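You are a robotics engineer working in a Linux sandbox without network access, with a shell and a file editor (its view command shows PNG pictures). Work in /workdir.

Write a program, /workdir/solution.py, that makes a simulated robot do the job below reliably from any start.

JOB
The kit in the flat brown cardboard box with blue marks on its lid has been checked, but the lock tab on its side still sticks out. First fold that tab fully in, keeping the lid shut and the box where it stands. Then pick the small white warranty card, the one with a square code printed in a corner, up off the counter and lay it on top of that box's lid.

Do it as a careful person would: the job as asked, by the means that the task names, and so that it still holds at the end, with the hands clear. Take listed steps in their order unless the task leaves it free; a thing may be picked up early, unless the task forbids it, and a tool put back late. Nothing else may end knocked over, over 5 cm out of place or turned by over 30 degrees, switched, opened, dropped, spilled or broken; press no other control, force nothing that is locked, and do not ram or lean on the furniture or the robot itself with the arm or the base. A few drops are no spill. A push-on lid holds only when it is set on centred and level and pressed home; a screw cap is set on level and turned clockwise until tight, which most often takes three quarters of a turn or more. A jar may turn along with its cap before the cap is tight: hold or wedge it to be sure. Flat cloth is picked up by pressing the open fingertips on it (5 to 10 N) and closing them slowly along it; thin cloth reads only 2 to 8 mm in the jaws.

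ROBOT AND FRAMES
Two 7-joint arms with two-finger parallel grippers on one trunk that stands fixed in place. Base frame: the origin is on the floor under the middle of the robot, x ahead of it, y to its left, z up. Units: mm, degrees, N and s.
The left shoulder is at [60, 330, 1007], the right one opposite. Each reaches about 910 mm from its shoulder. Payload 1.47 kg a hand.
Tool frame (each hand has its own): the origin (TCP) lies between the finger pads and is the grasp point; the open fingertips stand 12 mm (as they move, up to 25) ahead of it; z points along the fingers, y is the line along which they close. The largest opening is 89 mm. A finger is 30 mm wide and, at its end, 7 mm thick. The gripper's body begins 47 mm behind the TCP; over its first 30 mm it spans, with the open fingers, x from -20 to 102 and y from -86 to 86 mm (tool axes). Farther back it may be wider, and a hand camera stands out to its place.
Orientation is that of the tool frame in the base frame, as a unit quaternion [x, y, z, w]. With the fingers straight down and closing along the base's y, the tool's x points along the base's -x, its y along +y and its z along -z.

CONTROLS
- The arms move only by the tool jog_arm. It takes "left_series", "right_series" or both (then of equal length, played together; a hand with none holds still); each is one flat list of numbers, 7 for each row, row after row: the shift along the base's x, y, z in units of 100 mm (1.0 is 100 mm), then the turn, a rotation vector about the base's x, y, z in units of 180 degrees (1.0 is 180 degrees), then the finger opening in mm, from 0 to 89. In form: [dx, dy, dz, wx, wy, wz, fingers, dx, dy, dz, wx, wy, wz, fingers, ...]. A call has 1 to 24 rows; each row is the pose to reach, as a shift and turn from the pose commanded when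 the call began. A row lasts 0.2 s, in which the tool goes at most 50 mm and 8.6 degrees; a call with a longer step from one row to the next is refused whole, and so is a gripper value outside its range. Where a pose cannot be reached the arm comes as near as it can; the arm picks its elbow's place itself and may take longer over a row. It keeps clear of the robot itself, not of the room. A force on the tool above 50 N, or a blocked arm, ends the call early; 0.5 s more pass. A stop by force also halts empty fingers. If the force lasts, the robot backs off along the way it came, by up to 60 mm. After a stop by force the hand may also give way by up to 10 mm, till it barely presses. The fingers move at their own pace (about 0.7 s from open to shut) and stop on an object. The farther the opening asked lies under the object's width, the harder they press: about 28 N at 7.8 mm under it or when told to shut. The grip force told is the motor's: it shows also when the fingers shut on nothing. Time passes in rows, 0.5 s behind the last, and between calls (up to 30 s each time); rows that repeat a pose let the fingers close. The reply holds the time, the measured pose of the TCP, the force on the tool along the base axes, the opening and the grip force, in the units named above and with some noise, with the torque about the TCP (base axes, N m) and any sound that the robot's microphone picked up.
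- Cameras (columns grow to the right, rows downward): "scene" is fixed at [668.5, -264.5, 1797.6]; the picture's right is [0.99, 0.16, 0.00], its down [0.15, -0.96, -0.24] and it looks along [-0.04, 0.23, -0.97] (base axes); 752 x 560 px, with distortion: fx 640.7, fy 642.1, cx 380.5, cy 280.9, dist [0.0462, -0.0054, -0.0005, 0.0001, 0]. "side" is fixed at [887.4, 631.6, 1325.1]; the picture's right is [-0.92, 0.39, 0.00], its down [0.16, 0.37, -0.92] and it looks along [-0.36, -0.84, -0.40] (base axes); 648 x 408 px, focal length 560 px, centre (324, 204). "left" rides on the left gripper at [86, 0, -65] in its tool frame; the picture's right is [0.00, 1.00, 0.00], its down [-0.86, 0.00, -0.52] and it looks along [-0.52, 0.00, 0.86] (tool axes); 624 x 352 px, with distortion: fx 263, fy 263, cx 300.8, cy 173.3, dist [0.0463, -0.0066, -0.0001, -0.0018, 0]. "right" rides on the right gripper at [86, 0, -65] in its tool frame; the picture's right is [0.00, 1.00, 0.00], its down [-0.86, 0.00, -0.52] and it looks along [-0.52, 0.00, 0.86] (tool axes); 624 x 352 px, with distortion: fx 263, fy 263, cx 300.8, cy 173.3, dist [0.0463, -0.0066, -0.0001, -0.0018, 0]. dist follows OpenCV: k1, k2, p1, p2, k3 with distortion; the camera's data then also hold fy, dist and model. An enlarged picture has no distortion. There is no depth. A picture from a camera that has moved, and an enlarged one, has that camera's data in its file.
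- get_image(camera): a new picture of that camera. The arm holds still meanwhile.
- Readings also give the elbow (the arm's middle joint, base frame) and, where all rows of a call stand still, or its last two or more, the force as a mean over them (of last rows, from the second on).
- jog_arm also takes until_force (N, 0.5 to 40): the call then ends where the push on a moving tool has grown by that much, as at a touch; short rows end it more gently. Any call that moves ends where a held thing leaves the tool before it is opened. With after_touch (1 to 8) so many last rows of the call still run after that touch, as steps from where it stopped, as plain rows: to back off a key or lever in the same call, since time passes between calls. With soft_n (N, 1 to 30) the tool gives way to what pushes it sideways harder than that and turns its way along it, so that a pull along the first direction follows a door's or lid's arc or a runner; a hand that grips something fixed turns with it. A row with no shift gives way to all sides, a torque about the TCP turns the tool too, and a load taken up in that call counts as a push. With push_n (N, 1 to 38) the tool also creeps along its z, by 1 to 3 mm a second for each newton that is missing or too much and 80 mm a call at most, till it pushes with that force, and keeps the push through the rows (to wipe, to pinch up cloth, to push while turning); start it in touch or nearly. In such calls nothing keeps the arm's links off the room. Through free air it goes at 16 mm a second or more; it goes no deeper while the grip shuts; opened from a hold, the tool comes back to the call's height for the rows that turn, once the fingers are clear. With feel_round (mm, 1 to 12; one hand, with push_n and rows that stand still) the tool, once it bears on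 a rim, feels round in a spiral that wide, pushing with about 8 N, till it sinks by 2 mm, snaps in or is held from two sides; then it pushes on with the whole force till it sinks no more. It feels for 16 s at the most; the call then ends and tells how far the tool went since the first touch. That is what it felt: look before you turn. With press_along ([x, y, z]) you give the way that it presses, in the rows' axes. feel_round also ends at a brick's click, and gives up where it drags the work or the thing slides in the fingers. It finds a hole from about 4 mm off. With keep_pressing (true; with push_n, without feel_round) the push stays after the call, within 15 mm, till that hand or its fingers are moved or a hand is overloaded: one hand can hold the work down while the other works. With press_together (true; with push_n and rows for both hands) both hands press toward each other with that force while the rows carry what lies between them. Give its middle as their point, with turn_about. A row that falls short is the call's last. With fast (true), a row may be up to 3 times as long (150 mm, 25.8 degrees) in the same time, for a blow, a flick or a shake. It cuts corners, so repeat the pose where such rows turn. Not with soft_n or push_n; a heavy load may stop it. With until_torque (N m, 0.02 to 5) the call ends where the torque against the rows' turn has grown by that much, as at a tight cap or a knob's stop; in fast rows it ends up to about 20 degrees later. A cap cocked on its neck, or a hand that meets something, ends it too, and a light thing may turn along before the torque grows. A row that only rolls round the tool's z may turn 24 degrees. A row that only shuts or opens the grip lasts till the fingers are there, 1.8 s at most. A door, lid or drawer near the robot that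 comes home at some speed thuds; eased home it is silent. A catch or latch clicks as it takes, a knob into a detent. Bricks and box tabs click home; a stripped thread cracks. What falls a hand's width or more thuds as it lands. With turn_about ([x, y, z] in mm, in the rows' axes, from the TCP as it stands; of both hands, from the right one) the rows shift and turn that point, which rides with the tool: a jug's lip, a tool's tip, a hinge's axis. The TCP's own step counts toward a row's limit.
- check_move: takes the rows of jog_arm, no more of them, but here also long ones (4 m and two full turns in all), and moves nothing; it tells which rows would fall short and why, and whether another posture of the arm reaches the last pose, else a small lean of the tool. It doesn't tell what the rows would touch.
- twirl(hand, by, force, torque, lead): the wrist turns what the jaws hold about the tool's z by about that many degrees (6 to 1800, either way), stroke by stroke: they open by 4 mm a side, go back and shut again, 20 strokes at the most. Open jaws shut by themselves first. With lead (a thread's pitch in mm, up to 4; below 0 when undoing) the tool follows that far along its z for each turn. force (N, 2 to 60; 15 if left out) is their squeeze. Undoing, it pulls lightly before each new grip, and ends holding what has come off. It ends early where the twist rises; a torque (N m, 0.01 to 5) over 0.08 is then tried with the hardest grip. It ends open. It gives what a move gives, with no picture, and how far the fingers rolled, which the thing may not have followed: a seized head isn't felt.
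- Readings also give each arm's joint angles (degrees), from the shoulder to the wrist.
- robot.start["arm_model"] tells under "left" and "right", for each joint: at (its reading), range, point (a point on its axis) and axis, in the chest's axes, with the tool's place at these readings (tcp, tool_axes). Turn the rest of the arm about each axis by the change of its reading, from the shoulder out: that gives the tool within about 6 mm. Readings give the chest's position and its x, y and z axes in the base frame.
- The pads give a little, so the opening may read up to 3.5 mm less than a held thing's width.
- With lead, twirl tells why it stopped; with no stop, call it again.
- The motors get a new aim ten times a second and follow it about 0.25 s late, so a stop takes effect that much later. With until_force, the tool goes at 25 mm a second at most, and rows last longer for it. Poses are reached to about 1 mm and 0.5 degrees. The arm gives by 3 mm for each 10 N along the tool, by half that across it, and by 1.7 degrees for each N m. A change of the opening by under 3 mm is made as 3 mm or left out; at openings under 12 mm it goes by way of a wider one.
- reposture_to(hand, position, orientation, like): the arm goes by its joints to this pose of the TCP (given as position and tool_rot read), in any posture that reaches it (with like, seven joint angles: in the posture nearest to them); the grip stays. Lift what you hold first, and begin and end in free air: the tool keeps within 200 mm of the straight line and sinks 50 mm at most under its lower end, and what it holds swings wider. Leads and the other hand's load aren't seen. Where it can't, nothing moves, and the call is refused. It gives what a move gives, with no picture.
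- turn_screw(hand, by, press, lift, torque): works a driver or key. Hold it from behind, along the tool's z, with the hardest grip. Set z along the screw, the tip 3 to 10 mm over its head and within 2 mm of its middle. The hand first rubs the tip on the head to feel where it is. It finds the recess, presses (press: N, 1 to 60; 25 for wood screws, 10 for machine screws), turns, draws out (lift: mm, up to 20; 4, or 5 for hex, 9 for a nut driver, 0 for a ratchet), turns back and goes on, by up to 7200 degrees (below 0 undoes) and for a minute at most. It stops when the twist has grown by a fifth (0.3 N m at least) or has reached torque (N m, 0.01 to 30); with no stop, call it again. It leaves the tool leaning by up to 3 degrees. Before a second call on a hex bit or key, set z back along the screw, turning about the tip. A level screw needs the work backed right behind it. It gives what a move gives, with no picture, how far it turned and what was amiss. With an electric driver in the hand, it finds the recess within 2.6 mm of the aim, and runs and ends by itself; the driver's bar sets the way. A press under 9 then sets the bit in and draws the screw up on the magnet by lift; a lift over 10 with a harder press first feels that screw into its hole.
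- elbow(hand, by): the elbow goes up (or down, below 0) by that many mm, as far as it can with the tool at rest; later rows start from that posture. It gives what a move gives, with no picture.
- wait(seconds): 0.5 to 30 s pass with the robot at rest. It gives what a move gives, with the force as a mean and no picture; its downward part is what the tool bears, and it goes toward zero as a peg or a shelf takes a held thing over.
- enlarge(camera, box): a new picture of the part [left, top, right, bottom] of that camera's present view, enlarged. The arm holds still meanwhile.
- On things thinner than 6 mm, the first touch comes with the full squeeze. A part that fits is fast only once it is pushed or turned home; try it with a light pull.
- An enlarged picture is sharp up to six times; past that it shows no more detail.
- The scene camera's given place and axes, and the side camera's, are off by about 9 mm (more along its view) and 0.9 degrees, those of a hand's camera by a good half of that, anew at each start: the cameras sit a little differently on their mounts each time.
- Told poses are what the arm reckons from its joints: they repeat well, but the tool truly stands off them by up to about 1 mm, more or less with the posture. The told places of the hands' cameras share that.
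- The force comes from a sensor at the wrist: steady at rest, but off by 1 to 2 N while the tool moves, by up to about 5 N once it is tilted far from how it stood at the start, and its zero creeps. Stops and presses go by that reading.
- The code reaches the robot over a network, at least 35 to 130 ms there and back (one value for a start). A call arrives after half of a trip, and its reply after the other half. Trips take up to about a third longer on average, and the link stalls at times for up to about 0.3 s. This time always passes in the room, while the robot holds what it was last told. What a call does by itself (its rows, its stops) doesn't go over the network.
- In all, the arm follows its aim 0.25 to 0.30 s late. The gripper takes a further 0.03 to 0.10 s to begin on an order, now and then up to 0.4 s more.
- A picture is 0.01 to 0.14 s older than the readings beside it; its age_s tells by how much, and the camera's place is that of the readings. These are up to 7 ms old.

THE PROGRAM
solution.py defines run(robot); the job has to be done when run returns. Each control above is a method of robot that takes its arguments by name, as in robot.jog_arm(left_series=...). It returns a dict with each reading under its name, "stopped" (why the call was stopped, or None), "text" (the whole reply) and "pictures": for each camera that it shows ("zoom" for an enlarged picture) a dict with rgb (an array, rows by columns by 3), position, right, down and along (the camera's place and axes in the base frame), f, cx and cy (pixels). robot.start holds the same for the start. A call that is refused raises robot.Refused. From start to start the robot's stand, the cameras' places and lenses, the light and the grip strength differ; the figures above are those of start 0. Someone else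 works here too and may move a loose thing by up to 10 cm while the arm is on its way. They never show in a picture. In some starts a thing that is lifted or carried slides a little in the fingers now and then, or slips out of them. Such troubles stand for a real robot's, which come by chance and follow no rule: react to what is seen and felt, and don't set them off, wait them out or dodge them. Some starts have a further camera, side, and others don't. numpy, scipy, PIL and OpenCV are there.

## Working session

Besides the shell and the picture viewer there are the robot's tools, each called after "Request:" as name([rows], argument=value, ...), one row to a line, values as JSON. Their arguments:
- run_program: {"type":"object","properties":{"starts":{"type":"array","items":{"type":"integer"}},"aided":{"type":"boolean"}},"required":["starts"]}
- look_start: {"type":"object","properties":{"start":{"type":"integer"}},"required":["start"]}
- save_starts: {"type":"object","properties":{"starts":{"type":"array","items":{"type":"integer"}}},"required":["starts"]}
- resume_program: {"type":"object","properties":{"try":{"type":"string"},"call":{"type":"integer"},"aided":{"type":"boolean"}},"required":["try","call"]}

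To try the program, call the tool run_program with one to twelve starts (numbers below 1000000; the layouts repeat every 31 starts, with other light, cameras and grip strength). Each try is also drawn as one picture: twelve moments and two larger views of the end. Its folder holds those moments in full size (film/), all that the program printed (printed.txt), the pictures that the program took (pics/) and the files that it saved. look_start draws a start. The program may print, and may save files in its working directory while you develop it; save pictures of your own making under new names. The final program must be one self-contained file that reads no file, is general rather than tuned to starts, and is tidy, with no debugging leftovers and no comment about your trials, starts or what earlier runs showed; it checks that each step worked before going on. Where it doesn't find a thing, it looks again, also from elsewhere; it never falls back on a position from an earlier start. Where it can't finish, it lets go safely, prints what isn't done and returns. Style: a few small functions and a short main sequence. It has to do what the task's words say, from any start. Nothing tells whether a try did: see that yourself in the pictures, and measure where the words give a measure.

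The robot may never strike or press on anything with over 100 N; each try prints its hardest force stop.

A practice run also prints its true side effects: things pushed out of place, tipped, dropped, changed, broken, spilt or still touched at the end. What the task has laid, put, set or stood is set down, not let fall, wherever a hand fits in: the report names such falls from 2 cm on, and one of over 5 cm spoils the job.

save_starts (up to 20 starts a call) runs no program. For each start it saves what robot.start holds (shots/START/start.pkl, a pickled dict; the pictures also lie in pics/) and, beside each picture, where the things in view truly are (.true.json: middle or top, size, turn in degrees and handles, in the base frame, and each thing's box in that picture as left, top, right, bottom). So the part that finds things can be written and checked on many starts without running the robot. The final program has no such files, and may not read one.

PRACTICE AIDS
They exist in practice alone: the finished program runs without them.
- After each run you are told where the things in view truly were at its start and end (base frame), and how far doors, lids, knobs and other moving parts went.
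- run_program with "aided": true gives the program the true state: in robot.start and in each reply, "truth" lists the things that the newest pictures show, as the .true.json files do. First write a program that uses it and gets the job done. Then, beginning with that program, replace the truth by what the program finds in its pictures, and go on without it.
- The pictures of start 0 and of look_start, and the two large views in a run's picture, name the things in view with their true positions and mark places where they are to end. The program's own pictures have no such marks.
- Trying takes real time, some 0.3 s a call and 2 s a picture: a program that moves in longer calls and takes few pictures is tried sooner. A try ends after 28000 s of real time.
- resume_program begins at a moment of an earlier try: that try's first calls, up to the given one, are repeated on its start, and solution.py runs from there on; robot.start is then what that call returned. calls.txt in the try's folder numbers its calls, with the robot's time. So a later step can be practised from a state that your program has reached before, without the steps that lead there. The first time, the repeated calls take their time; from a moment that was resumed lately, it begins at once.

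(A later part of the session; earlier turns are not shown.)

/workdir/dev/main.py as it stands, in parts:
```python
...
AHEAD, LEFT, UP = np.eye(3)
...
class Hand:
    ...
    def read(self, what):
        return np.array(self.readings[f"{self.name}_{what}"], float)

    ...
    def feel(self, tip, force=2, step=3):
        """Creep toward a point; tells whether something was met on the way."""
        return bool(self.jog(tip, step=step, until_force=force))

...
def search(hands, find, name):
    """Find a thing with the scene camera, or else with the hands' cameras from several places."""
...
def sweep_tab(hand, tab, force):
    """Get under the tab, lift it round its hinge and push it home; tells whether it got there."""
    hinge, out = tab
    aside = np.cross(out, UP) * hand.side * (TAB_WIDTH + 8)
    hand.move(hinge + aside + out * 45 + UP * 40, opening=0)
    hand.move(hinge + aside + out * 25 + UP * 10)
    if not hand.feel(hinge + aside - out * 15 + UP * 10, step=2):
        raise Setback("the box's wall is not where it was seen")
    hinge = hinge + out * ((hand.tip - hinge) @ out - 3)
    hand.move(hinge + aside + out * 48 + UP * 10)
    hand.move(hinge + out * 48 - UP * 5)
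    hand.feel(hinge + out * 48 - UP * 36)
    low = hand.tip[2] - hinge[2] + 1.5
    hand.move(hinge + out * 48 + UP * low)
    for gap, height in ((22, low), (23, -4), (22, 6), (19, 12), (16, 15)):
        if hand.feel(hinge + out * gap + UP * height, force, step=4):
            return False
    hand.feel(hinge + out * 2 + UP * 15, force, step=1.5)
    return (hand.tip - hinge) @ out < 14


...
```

```bash
cd /workdir; cut -c1-210 runs/012_start1/log.txt
```

```text
1 2.4 l park:256<search:286 [ 399.7  279.9 1100. ] F [-0.1, 0.2, 0.2] w 88.9 [-29 -29  26 115  12  92 175] 
2 6.5 l swing:237<park:257<search:286 [ 400.3  279.9 1099.7] F [0.0, 0.0, 0.1] w 88.9 [  4 -34   4 125   1  80   8] 
3 7.5 r park:256<search:286 [ 399.8 -279.8 1100.1] F [-0.3, -0.2, -0.2] w 88.9 [  74  -40  -42  114  -26   97 -144] 
4 11.3 r swing:237<park:257<search:286 [ 399.7 -280.  1100.2] F [0.1, 0.1, -0.2] w 88.9 [  4 -34   4 124   1  80   7] 
5 get_image {'camera': 'scene'}
      TRUE lock tab {'centre': [619.0, 33.0, 838.0], 'now': 90.0, 'pivot': [627.0, 18.0, 837.0]}
      TRUE warranty card {'centre': [840.0, -300.0, 800.0]}
      TRUE box lid {'centre': [687.0, -48.0, 870.0], 'now': -0.0, 'pivot': [728.0, -118.0, 872.0]}
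    find_box (array([669.7, -40.6, 894.5]), 29.6, 1.1)
6 12.3 l look_from:275 [ 400.3  279.9 1099.7] F [0.0, -0.1, 0.1] w 88.9 [  4 -34   4 125   1  80   8] 
7 14.9 l swing:237<look_from:276<view_box:302 [ 615.8   41.  1082.9] F [-0.2, -0.2, 0.3] w 88.9 [ 18   0  10 111  -1  31   2] 
8 16.9 l look_from:277 [ 614.5   41.2 1083.5] F [0.0, -0.1, 0.0] w 88.9 [ 18   0  10 111  -1  31   2] 
9 get_image {'camera': 'left'}
      TRUE lock tab {'centre': [619.0, 33.0, 838.0], 'now': 90.0, 'pivot': [627.0, 18.0, 837.0]}
      TRUE warranty card {'centre': [840.0, -300.0, 800.0]}
      TRUE box lid {'centre': [687.0, -48.0, 870.0], 'now': -0.0, 'pivot': [728.0, -118.0, 872.0]}
    find_box (array([684.4, -42. , 882.3]), 29.9, 1.2)
10 enlarge {'camera': 'left', 'box': [172, 0, 499, 298]}
      TRUE lock tab {'centre': [619.0, 33.0, 838.0], 'now': 90.0, 'pivot': [627.0, 18.0, 837.0]}
      TRUE warranty card {'centre': [840.0, -300.0, 800.0]}
      TRUE box lid {'centre': [687.0, -48.0, 870.0], 'now': -0.0, 'pivot': [728.0, -118.0, 872.0]}
    find_box (array([684.8, -42.3, 880.4]), 29.4, 1.2)
    find_tab (array([623.3,  22.9, 847.4]), 119.4, '')
11 20.0 l swing:237<fold_tab:371 [573.8 110.5 966.5] F [0.1, -0.1, 0.4] w 88.9 [ 42  31 -54 116 -83 -70 -36] 
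12 22.7 r swing:237<hold_lid:336<fold_tab:372 [ 685.6  -42.3 1000.4] F [-0.1, 0.7, -0.2] w 88.9 [ 14  17  13 101 -13  28 105] 
13 24.5 r press:242 [683.8 -42.4 910.1] F [0.2, 0.6, -0.3] w 0.0 [ 17  23   8 108 -19  15 110] 
14 27.9 r feel:232<press:244 [684.  -42.5 873.8] F [-0.1, 0.8, -0.2] w 0.0 [ 20  27   4 109 -21  10 113] ['stopped in row 14 (right hand): the force on the tool change']
15 29.8 r hold_lid:339 [685.1 -42.2 872.1] F [-0.4, -0.1, 5.8] w 0.0 [ 20  27   4 109 -22   9 113] 
16 31.0 l sweep_tab:347 [652.2  90.9 878.6] F [0.3, -0.3, 0.4] w 0.0 [ 30  51 -43  96 -73 -71 -36] 
17 31.9 l sweep_tab:348 [661.1  72.8 846.7] F [0.3, 0.1, 0.0] w 0.0 [ 30  56 -41  93 -69 -70 -37] 
18 35.6 l feel:232<sweep_tab:349 [673.6  50.6 847.4] F [0.0, 0.2, 0.2] w 0.0 [ 30  58 -40  88 -70 -67 -33] ['stopped in row 15 (left hand): the force on the tool changed']
19 36.6 l sweep_tab:352 [652.3  89.7 848.2] F [0.2, -0.1, 0.0] w 0.0 [ 30  55 -41  96 -70 -71 -39] 
20 37.6 l sweep_tab:353 [601.9  62.7 833.3] F [0.4, 0.1, 0.4] w 0.0 [ 38  50 -42 112 -64 -71 -49] 
21 40.4 l feel:232<sweep_tab:354 [600.5  60.4 807.3] F [0.4, 0.2, 0.4] w 0.0 [ 36  54 -39 112 -61 -71 -51] ['stopped in row 11 (left hand): the force on the tool changed']
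22 41.2 l sweep_tab:356 [602.5  62.7 808.7] F [0.0, 0.0, -0.1] w 0.0 [ 36  54 -40 111 -62 -71 -51] 
23 43.2 l feel:232<sweep_tab:358 [614.1  38.5 808.2] F [-0.2, 0.1, 0.3] w 0.0 [ 36  54 -38 107 -61 -68 -48] 
24 45.2 l feel:232<sweep_tab:358 [613.5  39.5 834.2] F [-0.4, 0.0, -0.3] w 0.0 [ 37  50 -39 108 -64 -67 -46] 
25 46.4 l feel:232<sweep_tab:358 [614.6  39.  843.9] F [-0.2, 0.2, -0.1] w 0.0 [ 37  49 -40 108 -66 -67 -45] 
26 47.4 l feel:232<sweep_tab:358 [615.6  36.4 849.6] F [-0.3, 0.7, 0.2] w 0.0 [ 38  49 -40 107 -66 -66 -44] 
27 48.5 l feel:232<sweep_tab:358 [617.   33.9 853. ] F [0.1, 0.0, -0.2] w 0.0 [ 38  48 -40 107 -67 -66 -43] 
28 49.8 l feel:232<sweep_tab:360 [617.7  31.8 853.7] F [0.1, 0.0, 0.0] w 0.0 [ 38  48 -40 106 -67 -66 -43] ['heard: click', 'stopped in row 4 (left hand): the force on the tool changed ']
29 50.8 l fold_tab:376 [603.3  58.  853.8] F [0.1, 0.0, 0.1] w 0.0 [ 37  46 -41 112 -67 -68 -47] 
30 51.9 r fold_tab:377 [684.  -42.5 925.5] F [0.3, 0.8, -0.5] w 0.0 [ 17  22   8 107 -17  17 108] 
31 53.1 r park:254<fold_tab:378 [652.1 -54.3 974.4] F [0.1, 0.9, -0.2] w 0.0 [ 16  12  10 113 -13  21 106] 
32 54.1 r park:255<fold_tab:378 [ 651.7  -53.8 1029.6] F [0.1, 1.2, -0.7] w 0.0 [ 15   8  11 108 -10  30 102] 
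33 56.5 r park:256<fold_tab:378 [ 400.1 -280.  1100.5] F [0.3, 0.5, -0.1] w 88.9 [ 10 -57  -5 148   4  54  75] 
34 58.6 r swing:237<park:257<fold_tab:378 [ 399.7 -279.7 1100.4] F [-0.2, 0.3, 0.3] w 88.9 [  4 -34   4 125   1  80   8] 
35 59.8 l fold_tab:379 [578.5 101.2 933.3] F [0.0, -0.4, 0.3] w 0.0 [ 39  34 -49 117 -79 -69 -41] 
36 60.8 l look_from:275 [ 578.5  101.2 1009. ] F [-0.2, -0.2, 0.3] w 0.0 [ 41  25 -52 111 -90 -67 -28] 
37 63.7 l swing:237<look_from:276<view_box:302 [ 630.7   38.9 1068.6] F [-0.1, 0.0, 0.3] w 0.0 [ 14   3  14 110  -2  29   1] 
38 65.5 l look_from:277 [ 630.9   40.  1069.6] F [0.0, -0.1, 0.3] w 88.9 [ 13   3  14 110  -1  30   1] 
39 get_image {'camera': 'left'}
      TRUE lock tab {'centre': [627.0, 17.0, 855.0], 'now': 0.0, 'pivot': [628.0, 19.0, 837.0]}
      TRUE warranty card {'centre': [840.0, -300.0, 800.0]}
      TRUE box lid {'centre': [687.0, -47.0, 870.0], 'now': -0.0, 'pivot': [729.0, -117.0, 872.0]}
    find_box (array([685.3, -41.2, 880.9]), 29.5, 1.3)
40 enlarge {'camera': 'left', 'box': [171, 0, 510, 314]}
      TRUE lock tab {'centre': [627.0, 17.0, 855.0], 'now': 0.0, 'pivot': [628.0, 19.0, 837.0]}
      TRUE warranty card {'centre': [840.0, -300.0, 800.0]}
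      TRUE box lid {'centre': [687.0, -47.0, 870.0], 'now': -0.0, 'pivot': [729.0, -117.0, 872.0]}
    find_box (array([685.2, -41.2, 881. ]), 29.9, 1.4)
    find_tab None
41 69.1 l swing:237<fold_tab:371 [574.5 110.3 967.3] F [-0.1, 0.3, 0.0] w 88.9 [ -75   60   89  136  -50   11 -111] 
42 71.8 r swing:237<hold_lid:336<fold_tab:372 [ 685.5  -40.6 1001.5] F [0.2, 1.0, -0.4] w 88.9 [ 15  17  12 101 -13  28 104] 
43 73.7 r press:242 [684.7 -41.4 910.3] F [0.3, 0.7, -0.3] w 0.0 [ 16  23   9 108 -21  15 112] 
44 77.2 r feel:232<press:244 [685.6 -41.6 873.5] F [0.0, 0.8, 0.5] w 0.0 [ 18  27   6 109 -24  10 114] ['stopped in row 15 (right hand): the force on the tool change']
45 79.0 r hold_lid:339 [686.3 -41.  871.5] F [-1.2, -0.7, 7.9] w 0.0 [ 19  27   5 109 -24   9 115] 
46 80.4 l sweep_tab:347 [652.   90.4 876.6] F [0.2, 0.0, 0.2] w 0.0 [ -55   68   71  119  -52    6 -117] 
47 81.2 l sweep_tab:348 [661.8  73.8 848.4] F [0.0, -0.5, 0.0] w 0.0 [ -49   70   66  116  -54    3 -117] 
48 84.8 l feel:232<sweep_tab:349 [673.5  51.  848.2] F [-0.4, 0.6, 0.5] w 0.0 [ -44   69   65  112  -53    2 -115] ['stopped in row 15 (left hand): the force on the tool changed']
49 85.8 l sweep_tab:352 [650.3  89.2 847.6] F [0.1, -0.3, 0.0] w 0.0 [ -53   70   67  119  -54    3 -118] 
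50 87.0 l sweep_tab:353 [603.   63.6 832.3] F [0.1, -0.3, 0.0] w 0.0 [ -47   59   58  127  -56  -11 -110] 
51 89.8 l feel:232<sweep_tab:354 [601.   62.2 806.7] F [0.3, -0.2, 0.3] w 0.0 [ -43   60   53  126  -56  -15 -111] ['stopped in row 11 (left hand): the force on the tool changed']
52 90.6 l sweep_tab:356 [601.7  62.2 808. ] F [0.3, -0.2, 0.1] w 0.0 [ -44   60   53  126  -56  -15 -111] 
53 92.6 l feel:232<sweep_tab:358 [613.6  39.2 807.9] F [0.3, 0.0, 0.3] w 0.0 [ -38   60   52  122  -53  -15 -110] 
54 94.6 l feel:232<sweep_tab:358 [614.2  39.8 834. ] F [0.0, -0.1, 0.0] w 0.0 [ -41   58   56  123  -54  -12 -108] 
55 95.8 l feel:232<sweep_tab:358 [613.6  38.9 843.1] F [0.1, -0.2, 0.1] w 0.0 [ -42   57   57  124  -54  -11 -108] 
56 96.8 l feel:232<sweep_tab:358 [616.1  37.4 850.1] F [0.3, -0.1, 0.1] w 0.0 [ -43   57   59  123  -54  -10 -107] 
57 97.9 l feel:232<sweep_tab:358 [616.9  34.2 852.4] F [0.3, -0.1, 0.2] w 0.0 [ -42   57   59  123  -53  -10 -107] 
58 100.6 l feel:232<sweep_tab:360 [622.1  24.9 852.8] F [-0.3, 0.8, 0.0] w 0.0 [ -40   57   58  121  -53  -10 -107] ['stopped in row 10 (left hand): the force on the tool changed']
59 101.4 l fold_tab:376 [606.   49.9 852.5] F [0.6, 0.0, 0.7] w 0.0 [ -46   57   60  126  -55  -10 -107] 
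60 102.6 r fold_tab:377 [685.1 -42.3 922.9] F [0.0, 0.9, -0.3] w 0.0 [ 16  22   9 107 -19  17 110] 
61 103.7 r park:254<fold_tab:378 [652.5 -53.5 971.2] F [-0.1, 0.8, -0.3] w 0.0 [ 14  12  12 113 -15  21 107] 
62 104.8 r park:255<fold_tab:378 [ 652.1  -53.1 1030.3] F [0.4, 1.2, -0.3] w 0.0 [ 13   9  13 107 -10  30 103] 
63 107.0 r park:256<fold_tab:378 [ 400.4 -280.2 1100. ] F [0.4, 0.7, -0.3] w 88.9 [  9 -57  -4 148   6  54  73] 
64 109.0 r swing:237<park:257<fold_tab:378 [ 400.3 -280.1 1099.8] F [-0.3, 0.3, -0.1] w 88.9 [  4 -34   4 125   1  80   7] 
65 111.1 l fold_tab:379 [582.6  94.1 931.9] F [0.3, -0.4, 0.0] w 0.0 [ -68   60   81  134  -55    5 -108] 
66 112.1 l look_from:275 [ 582.9   94.  1009.8] F [0.3, 0.3, 0.1] w 0.0 [ -73   60   94  131  -49   17 -107] 
67 116.2 l swing:237<look_from:276<view_box:302 [ 630.6   39.5 1069.1] F [0.1, 0.0, 0.2] w 0.0 [  6   3  21 110  -3  29   2] 
68 118.8 l look_from:277 [ 630.4   40.4 1069.9] F [0.1, 0.1, 0.1] w 88.9 [  6   3  21 110  -3  30   2] 
69 get_image {'camera': 'left'}
      TRUE lock tab {'centre': [627.0, 18.0, 855.0], 'now': -0.0, 'pivot': [628.0, 20.0, 837.0]}
      TRUE warranty card {'centre': [840.0, -300.0, 800.0]}
      TRUE box lid {'centre': [688.0, -46.0, 870.0], 'now': -0.0, 'pivot': [729.0, -116.0, 872.0]}
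    find_box (array([685.6, -41.1, 879.9]), 29.1, 1.5)
70 enlarge {'camera': 'left', 'box': [172, 0, 510, 313]}
      TRUE lock tab {'centre': [627.0, 18.0, 855.0], 'now': -0.0, 'pivot': [628.0, 20.0, 837.0]}
      TRUE warranty card {'centre': [840.0, -300.0, 800.0]}
      TRUE box lid {'centre': [688.0, -46.0, 870.0], 'now': -0.0, 'pivot': [729.0, -116.0, 872.0]}
    find_box (array([685.6, -40.8, 880.6]), 29.7, 1.3)
    find_tab None
71 119.9 l look_from:275 [ 630.4   40.4 1069.9] F [0.0, -0.1, 0.1] w 88.9 [  6   3  21 110  -3  30   2] 
72 120.7 l swing:237<look_from:276<view_box:302 [ 630.7   40.4 1059.2] F [0.2, -0.3, 0.2] w 88.9 [  6   4  21 111  -3  28   2] 
73 122.0 l look_from:277 [ 630.8   40.5 1059.5] F [0.1, -0.2, 0.1] w 88.9 [  6   4  21 111  -3  28   2] 
74 get_image {'camera': 'left'}
      TRUE lock tab {'centre': [627.0, 18.0, 855.0], 'now': -0.0, 'pivot': [628.0, 20.0, 837.0]}
      TRUE warranty card {'centre': [840.0, -300.0, 800.0]}
      TRUE box lid {'centre': [688.0, -46.0, 870.0], 'now': -0.0, 'pivot': [729.0, -116.0, 872.0]}
    find_box (array([685.7, -40.5, 880.4]), 29.7, 1.3)
75 enlarge {'camera': 'left', 'box': [168, 0, 516, 316]}
      TRUE lock tab {'centre': [627.0, 18.0, 855.0], 'now': -0.0, 'pivot': [628.0, 20.0, 837.0]}
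      TRUE warranty card {'centre': [840.0, -300.0, 800.0]}
      TRUE box lid {'centre': [688.0, -46.0, 870.0], 'now': -0.0, 'pivot': [729.0, -116.0, 872.0]}
    find_box (array([685.6, -40.5, 880.9]), 30.4, 1.5)
    find_card None
76 124.6 l park:256<search:286 [ 400.   280.3 1099.5] F [0.0, 0.2, 0.4] w 88.9 [  8 -58  -7 150  11  53 -28] 
77 126.1 l swing:237<park:257<search:286 [ 400.5  279.2 1100.4] F [0.2, 0.0, 0.2] w 88.9 [  4 -34   4 124   1  80   7] 
78 get_image {'camera': 'scene'}
      TRUE lock tab {'centre': [627.0, 18.0, 855.0], 'now': -0.0, 'pivot': [628.0, 20.0, 837.0]}
      TRUE warranty card {'centre': [840.0, -300.0, 800.0]}
      TRUE box lid {'centre': [688.0, -46.0, 870.0], 'now': -0.0, 'pivot': [729.0, -116.0, 872.0]}
    find_card (array([ 818.8, -312.1,  784.1]), 115.4, 0.4)
79 127.1 r look_from:275 [ 400.2 -280.3 1099.7] F [-0.1, 0.2, -0.1] w 88.9 [  4 -34   4 125   1  80   7] 
80 129.5 r swing:237<look_from:276<view_card:314 [ 729.6 -356.2  969.9] F [-0.3, 0.6, -0.1] w 88.9 [-1 22 -2 90  2 48 86] 
81 130.7 r look_from:277 [ 729.3 -356.1  970.2] F [-0.2, 0.5, -0.1] w 88.9 [-1 22 -2 90  2 48 86] 
82 get_image {'camera': 'right'}
      TRUE lock tab {'centre': [627.0, 18.0, 855.0], 'now': -0.0, 'pivot': [628.0, 20.0, 837.0]}
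      TRUE warranty card {'centre': [840.0, -300.0, 800.0]}
      TRUE box lid {'centre': [688.0, -46.0, 870.0], 'now': -0.0, 'pivot': [729.0, -116.0, 872.0]}
    find_card (array([ 841.9, -300.1,  803.7]), 116.1, 0.3)
    find_edge (array([ 591.4, -300.1,  803.7]), 0.0, '')
83 132.8 r drag:396 [ 856.5 -300.1  914.1] F [-0.2, 1.4, -0.9] w 0.0 [ 0 41  4 88  6  3 81] 
84 134.4 r press:242 [ 857.4 -299.7  833.8] F [-0.1, 1.4, -0.5] w 0.0 [-1 49  5 88  6 -5 79] 
85 137.4 r feel:232<press:244 [ 857.8 -300.1  805.3] F [-0.1, 1.4, -0.1] w 0.0 [-2 53  6 87  6 -8 78] ['stopped in row 12 (right hand): the force on the tool change']
86 141.6 r drag:399 [ 684.5 -294.6  804.9] F [1.0, 1.4, 3.0] w 0.0 [-60  52  55 124 -27  -6  52] 
87 142.6 r drag:401 [ 683.2 -295.9  851.3] F [0.1, 1.2, -0.8] w 0.0 [-65  47  62 125 -25   0  54] 
88 143.6 r look_from:275 [ 683.7 -296.2  927.6] F [0.1, 0.8, -0.3] w 0.0 [-74  42  74 124 -21   9  56] 
89 146.2 r swing:237<look_from:276<view_card:314 [ 621.6 -347.9  987.2] F [-0.2, 0.7, 0.0] w 0.0 [ -4   1   2 116   1  43  88] 
90 148.0 r look_from:277 [ 622.2 -346.3  986.4] F [0.0, 0.6, 0.0] w 88.9 [ -4   1   2 116   1  43  88] 
91 get_image {'camera': 'right'}
      TRUE lock tab {'centre': [627.0, 18.0, 855.0], 'now': -0.0, 'pivot': [628.0, 20.0, 837.0]}
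      TRUE warranty card {'centre': [668.0, -303.0, 800.0]}
      TRUE box lid {'centre': [688.0, -46.0, 870.0], 'now': -0.0, 'pivot': [729.0, -116.0, 872.0]}
    find_card (array([ 667.8, -304.4,  806.2]), 149.2, 0.3)
    find_edge (array([ 593.3, -304.4,  806.2]), 0.0, '')
92 150.0 r drag:396 [ 682.9 -304.2  915.8] F [-0.5, 1.1, -0.8] w 0.0 [-19  14  26 132  23 -13  64] 
93 151.6 r press:242 [ 683.1 -305.1  837.1] F [-0.1, 1.6, -0.5] w 0.0 [-22  28  29 132  19 -27  63] 
94 154.8 r feel:232<press:244 [ 683.6 -304.2  805. ] F [-0.1, 1.5, 0.4] w 0.0 [-21  34  28 131  17 -31  63] ['stopped in row 13 (right hand): the force on the tool change']
95 157.0 r drag:399 [ 624.5 -296.9  804.9] F [1.1, 1.4, 4.6] w 0.0 [-67  45  56 137 -31 -13  57] 
96 158.0 r drag:401 [ 623.2 -296.9  851.4] F [0.0, 1.2, -0.8] w 0.0 [-76  42  66 138 -31  -6  60] 
97 159.0 r look_from:275 [ 623.3 -296.9  927.7] F [-0.1, 1.2, -0.4] w 0.0 [-89  40  84 137 -28   6  63] 
98 161.6 r swing:237<look_from:276<view_card:314 [ 561.5 -348.3  987.4] F [-0.1, 0.4, 0.0] w 0.0 [ -3 -10   1 128   1  43  87] 
99 163.5 r look_from:277 [ 562.5 -348.1  985.8] F [0.0, 0.6, 0.1] w 88.9 [ -3 -10   1 128   1  42  87] 
100 get_image {'camera': 'right'}
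      TRUE lock tab {'centre': [627.0, 18.0, 855.0], 'now': -0.0, 'pivot': [628.0, 20.0, 837.0]}
      TRUE warranty card {'centre': [610.0, -303.0, 800.0]}
      TRUE box lid {'centre': [688.0, -46.0, 870.0], 'now': -0.0, 'pivot': [729.0, -116.0, 872.0]}
    find_card (array([ 610.9, -302.8,  802.8]), 179.6, 0.4)
    find_edge (array([ 593.4, -302.8,  802.8]), 0.0, '')
101 165.7 r pinch:427 [ 530.4 -302.8  900.4] F [0.0, 1.7, -0.4] w 33.4 [ -5   3  13 168  10 -50  87] 
102 167.9 r pinch:428 [ 532.3 -302.3  802. ] F [-0.5, 2.8, -0.9] w 33.4 [ 50  67 -37 153  18 -93 134] 
103 172.1 r feel:232<pinch:429 [ 595.2 -303.4  801.1] F [-1.6, 2.5, -0.1] w 33.4 [ 47  66 -40 143  14 -85 132] ['stopped in row 18 (right hand): the force on the tool change']
104 173.1 r pinch:431 [ 585.4 -302.6  801.3] F [-0.1, 2.3, -1.0] w 33.4 [ 48  66 -40 145  14 -86 132] 
105 174.9 r pinch:432 [ 585.3 -303.6  800.9] F [-0.2, 2.4, -0.8] w 1.5 [ 47  66 -40 145  14 -86 132] 
106 176.3 r pinch:435 [ 615.5 -303.3  829.8] F [-0.2, 2.7, -0.7] w 1.5 [ 48  61 -44 143   9 -80 131] 
107 177.9 r lay:442 [ 665.6 -303.6  930. ] F [-0.1, 2.1, -0.8] w 1.5 [ 39  45 -63 130 -42 -73 138] 
108 180.7 r lay:443 [666.7 -47.4 930.7] F [0.0, 1.9, -0.7] w 1.5 [ 75  44 -60 128 -14 -45 136] 
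109 181.9 r lay:444 [662.6 -48.4 901.6] F [0.1, 2.2, -1.1] w 1.5 [ 73  48 -57 128 -11 -48 136] 
110 184.0 r lay:445 [658.  -50.4 891.1] F [0.2, 1.3, -0.8] w 1.5 [ 22  21  -2 118 -46  -1 136] 
111 186.8 r feel:232<lay:446 [657.7 -51.2 873.1] F [-0.1, 1.3, -0.1] w 1.5 [ 27  23  -8 118 -48  -4 140] ['stopped in row 12 (right hand): the force on the tool change']
112 187.7 r lay:448 [663.  -48.1 880.9] F [-0.1, 1.1, -0.1] w 1.5 [ 24  23  -4 117 -46  -2 138] 
113 189.1 r lay:449 [663.3 -48.6 880.9] F [-0.1, 1.1, -0.3] w 16.3 [ 24  23  -4 117 -47  -2 138] 
114 191.3 r lay:450 [620.7 -64.4 880.8] F [0.1, 1.1, -0.4] w 16.3 [ 37  17 -19 126 -53  -6 145] 
115 192.5 r park:254<place_card:463 [583.1 -78.6 925.3] F [-0.2, 1.0, -0.2] w 16.3 [ 30   4 -10 135 -45  -1 136] 
116 193.7 r park:255<place_card:463 [ 583.   -77.6 1029.5] F [0.1, 1.5, -0.3] w 16.3 [ 30  -7  -5 130 -15  16 108] 
117 196.5 r park:256<place_card:463 [ 401.2 -280.  1101.2] F [0.1, 1.0, -0.5] w 88.9 [ 24 -65 -16 154 -12  48  86] 
118 199.7 r swing:237<park:257<place_card:463 [ 399.3 -280.6 1099.6] F [-0.2, 0.1, 0.2] w 88.9 [  4 -34   4 125   0  80   8] 
119 200.5 l look_from:275 [ 400.3  279.6 1100. ] F [0.1, 0.1, -0.2] w 88.9 [  4 -34   4 125   1  80   7] 
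120 202.5 l swing:237<look_from:276<view_box:302 [ 630.2   39.9 1068.6] F [0.1, 0.1, 0.1] w 88.9 [ 13   3  14 110  -2  30   1] 
121 203.7 l look_from:277 [ 630.2   40.8 1071.2] F [0.0, 0.0, 0.2] w 88.9 [ 13   3  14 110  -2  30   1] 
122 get_image {'camera': 'left'}
      TRUE lock tab {'centre': [627.0, 18.0, 855.0], 'now': -0.0, 'pivot': [628.0, 20.0, 837.0]}
      TRUE warranty card {'centre': [692.0, -37.0, 872.0]}
      TRUE box lid {'centre': [687.0, -46.0, 870.0], 'now': -0.0, 'pivot': [729.0, -116.0, 872.0]}
    find_box (array([685. , -39.7, 882. ]), 29.1, 2.2)
123 enlarge {'camera': 'left', 'box': [171, 0, 510, 315]}
      TRUE lock tab {'centre': [627.0, 18.0, 855.0], 'now': -0.0, 'pivot': [628.0, 20.0, 837.0]}
      TRUE warranty card {'centre': [692.0, -37.0, 872.0]}
      TRUE box lid {'centre': [687.0, -46.0, 870.0], 'now': -0.0, 'pivot': [729.0, -116.0, 872.0]}
    find_box (array([685.2, -40.2, 881.3]), 29.8, 1.4)
    find_card (array([688.5, -33.9, 877.4]), 20.4, 0.4)
124 207.0 l park:256 [ 400.5  280.2 1099.9] F [0.0, 0.1, -0.1] w 88.9 [  9 -58  -7 150  10  53 -28] 
125 209.3 l swing:237<park:257 [ 399.8  279.7 1100.1] F [0.3, 0.2, 0.1] w 88.9 [  4 -34   4 124   1  80   7] 
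```

View /workdir/runs/012_start1/film.png

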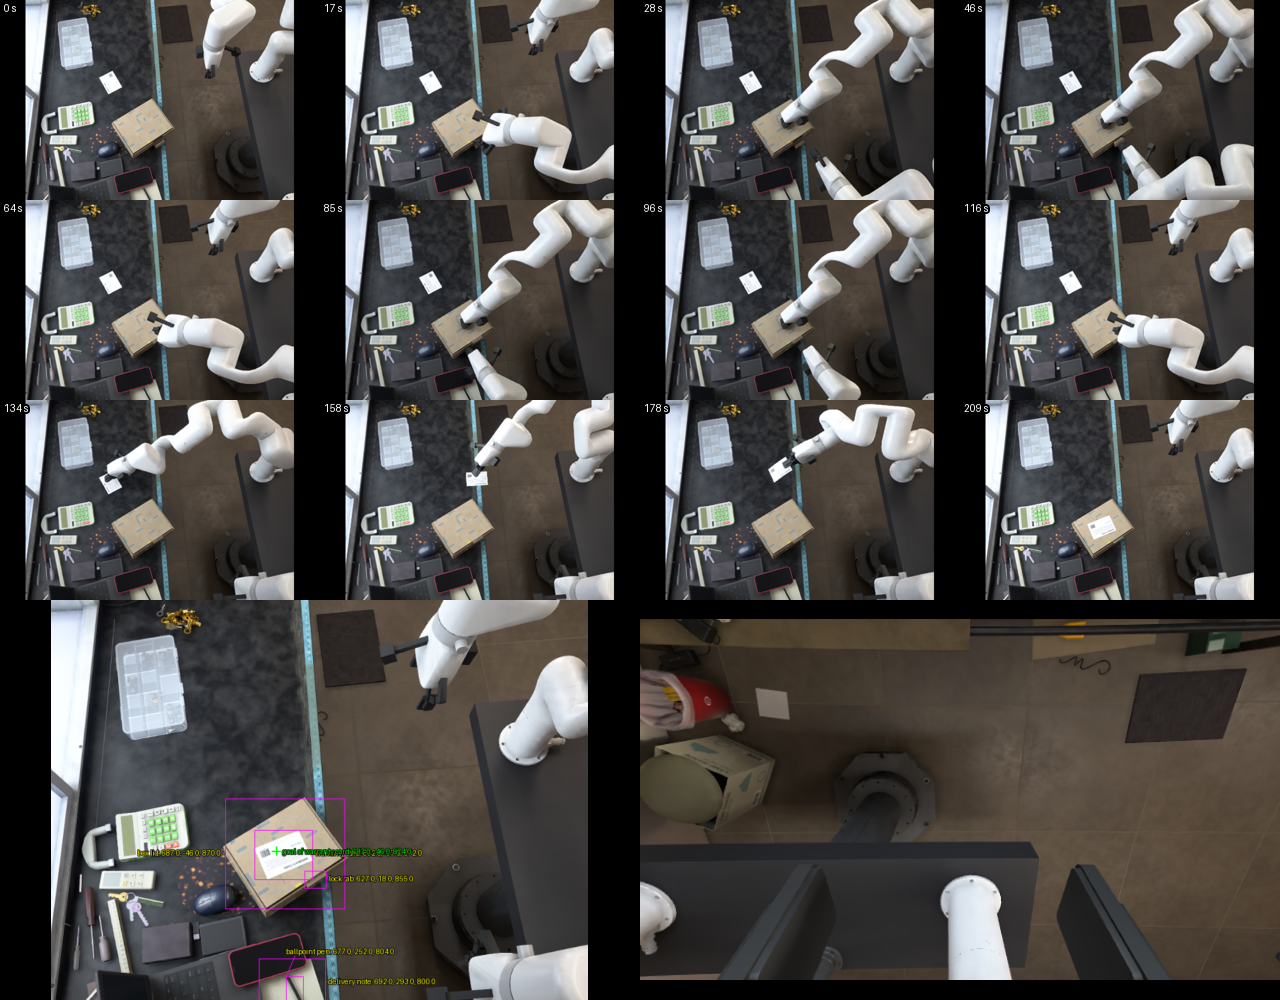

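```bash
cd /workdir; python3 - <<'E'
s=open('dev/main.py').read()
s=s.replace("""            return False
    hand.feel(hinge + out * 2 + UP * 15, force, step=1.5)
""","""            break
    for _ in range(2):  # the jolt of the tab snapping in can end a push early
        hand.feel(hinge + out * 2 + UP * 15, force, step=1.5)
""")
open('dev/main.py','w').write(s)
E
cat dev/main.py dev/dbg.py > solution.py
cat > dev/summ.py <<'E'
import sys,glob,re
for d in sorted(glob.glob(f'runs/{sys.argv[1]}_start*'),key=lambda d:int(d.split('start')[1])):
    try: L=open(d+'/log.txt').read().split('\n')
    except: print(d,'no log'); continue
    seq=[];last={}
    call=''
    for l in L:
        if re.match(r'\d+ ',l): call=l.split()[0]
        m=re.match(r"\s+TRUE (warranty card|box lid) \{'centre': (\[.*?\])",l)
        if m:
            v=eval(m[2])
            if m[1] not in last or max(abs(a-b) for a,b in zip(v,last[m[1]]))>4: seq.append(f"{call}:{m[1][:3]}{[int(x) for x in v]}"); last[m[1]]=v
    w=[re.search(r' w ([\d.]+)',l)[1] for l in L if ' lay:' in l]
    odd=[l[:60]+l[l.rfind('[\''):] for l in L if ("['" in l and 'feel' not in l) or 'REFUSED' in l or 'thud' in l]
    print(d.split('/')[1],' '.join(seq).replace(', ',','),'clicks',sum('click' in l for l in L),'w',w[:2],*odd,open(d+'/printed.txt').read().strip().replace('\n',' | ')[:300].replace('Done: the tab is in and the card lies on the lid.','OK'))
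E
```

```text
(no output)
```

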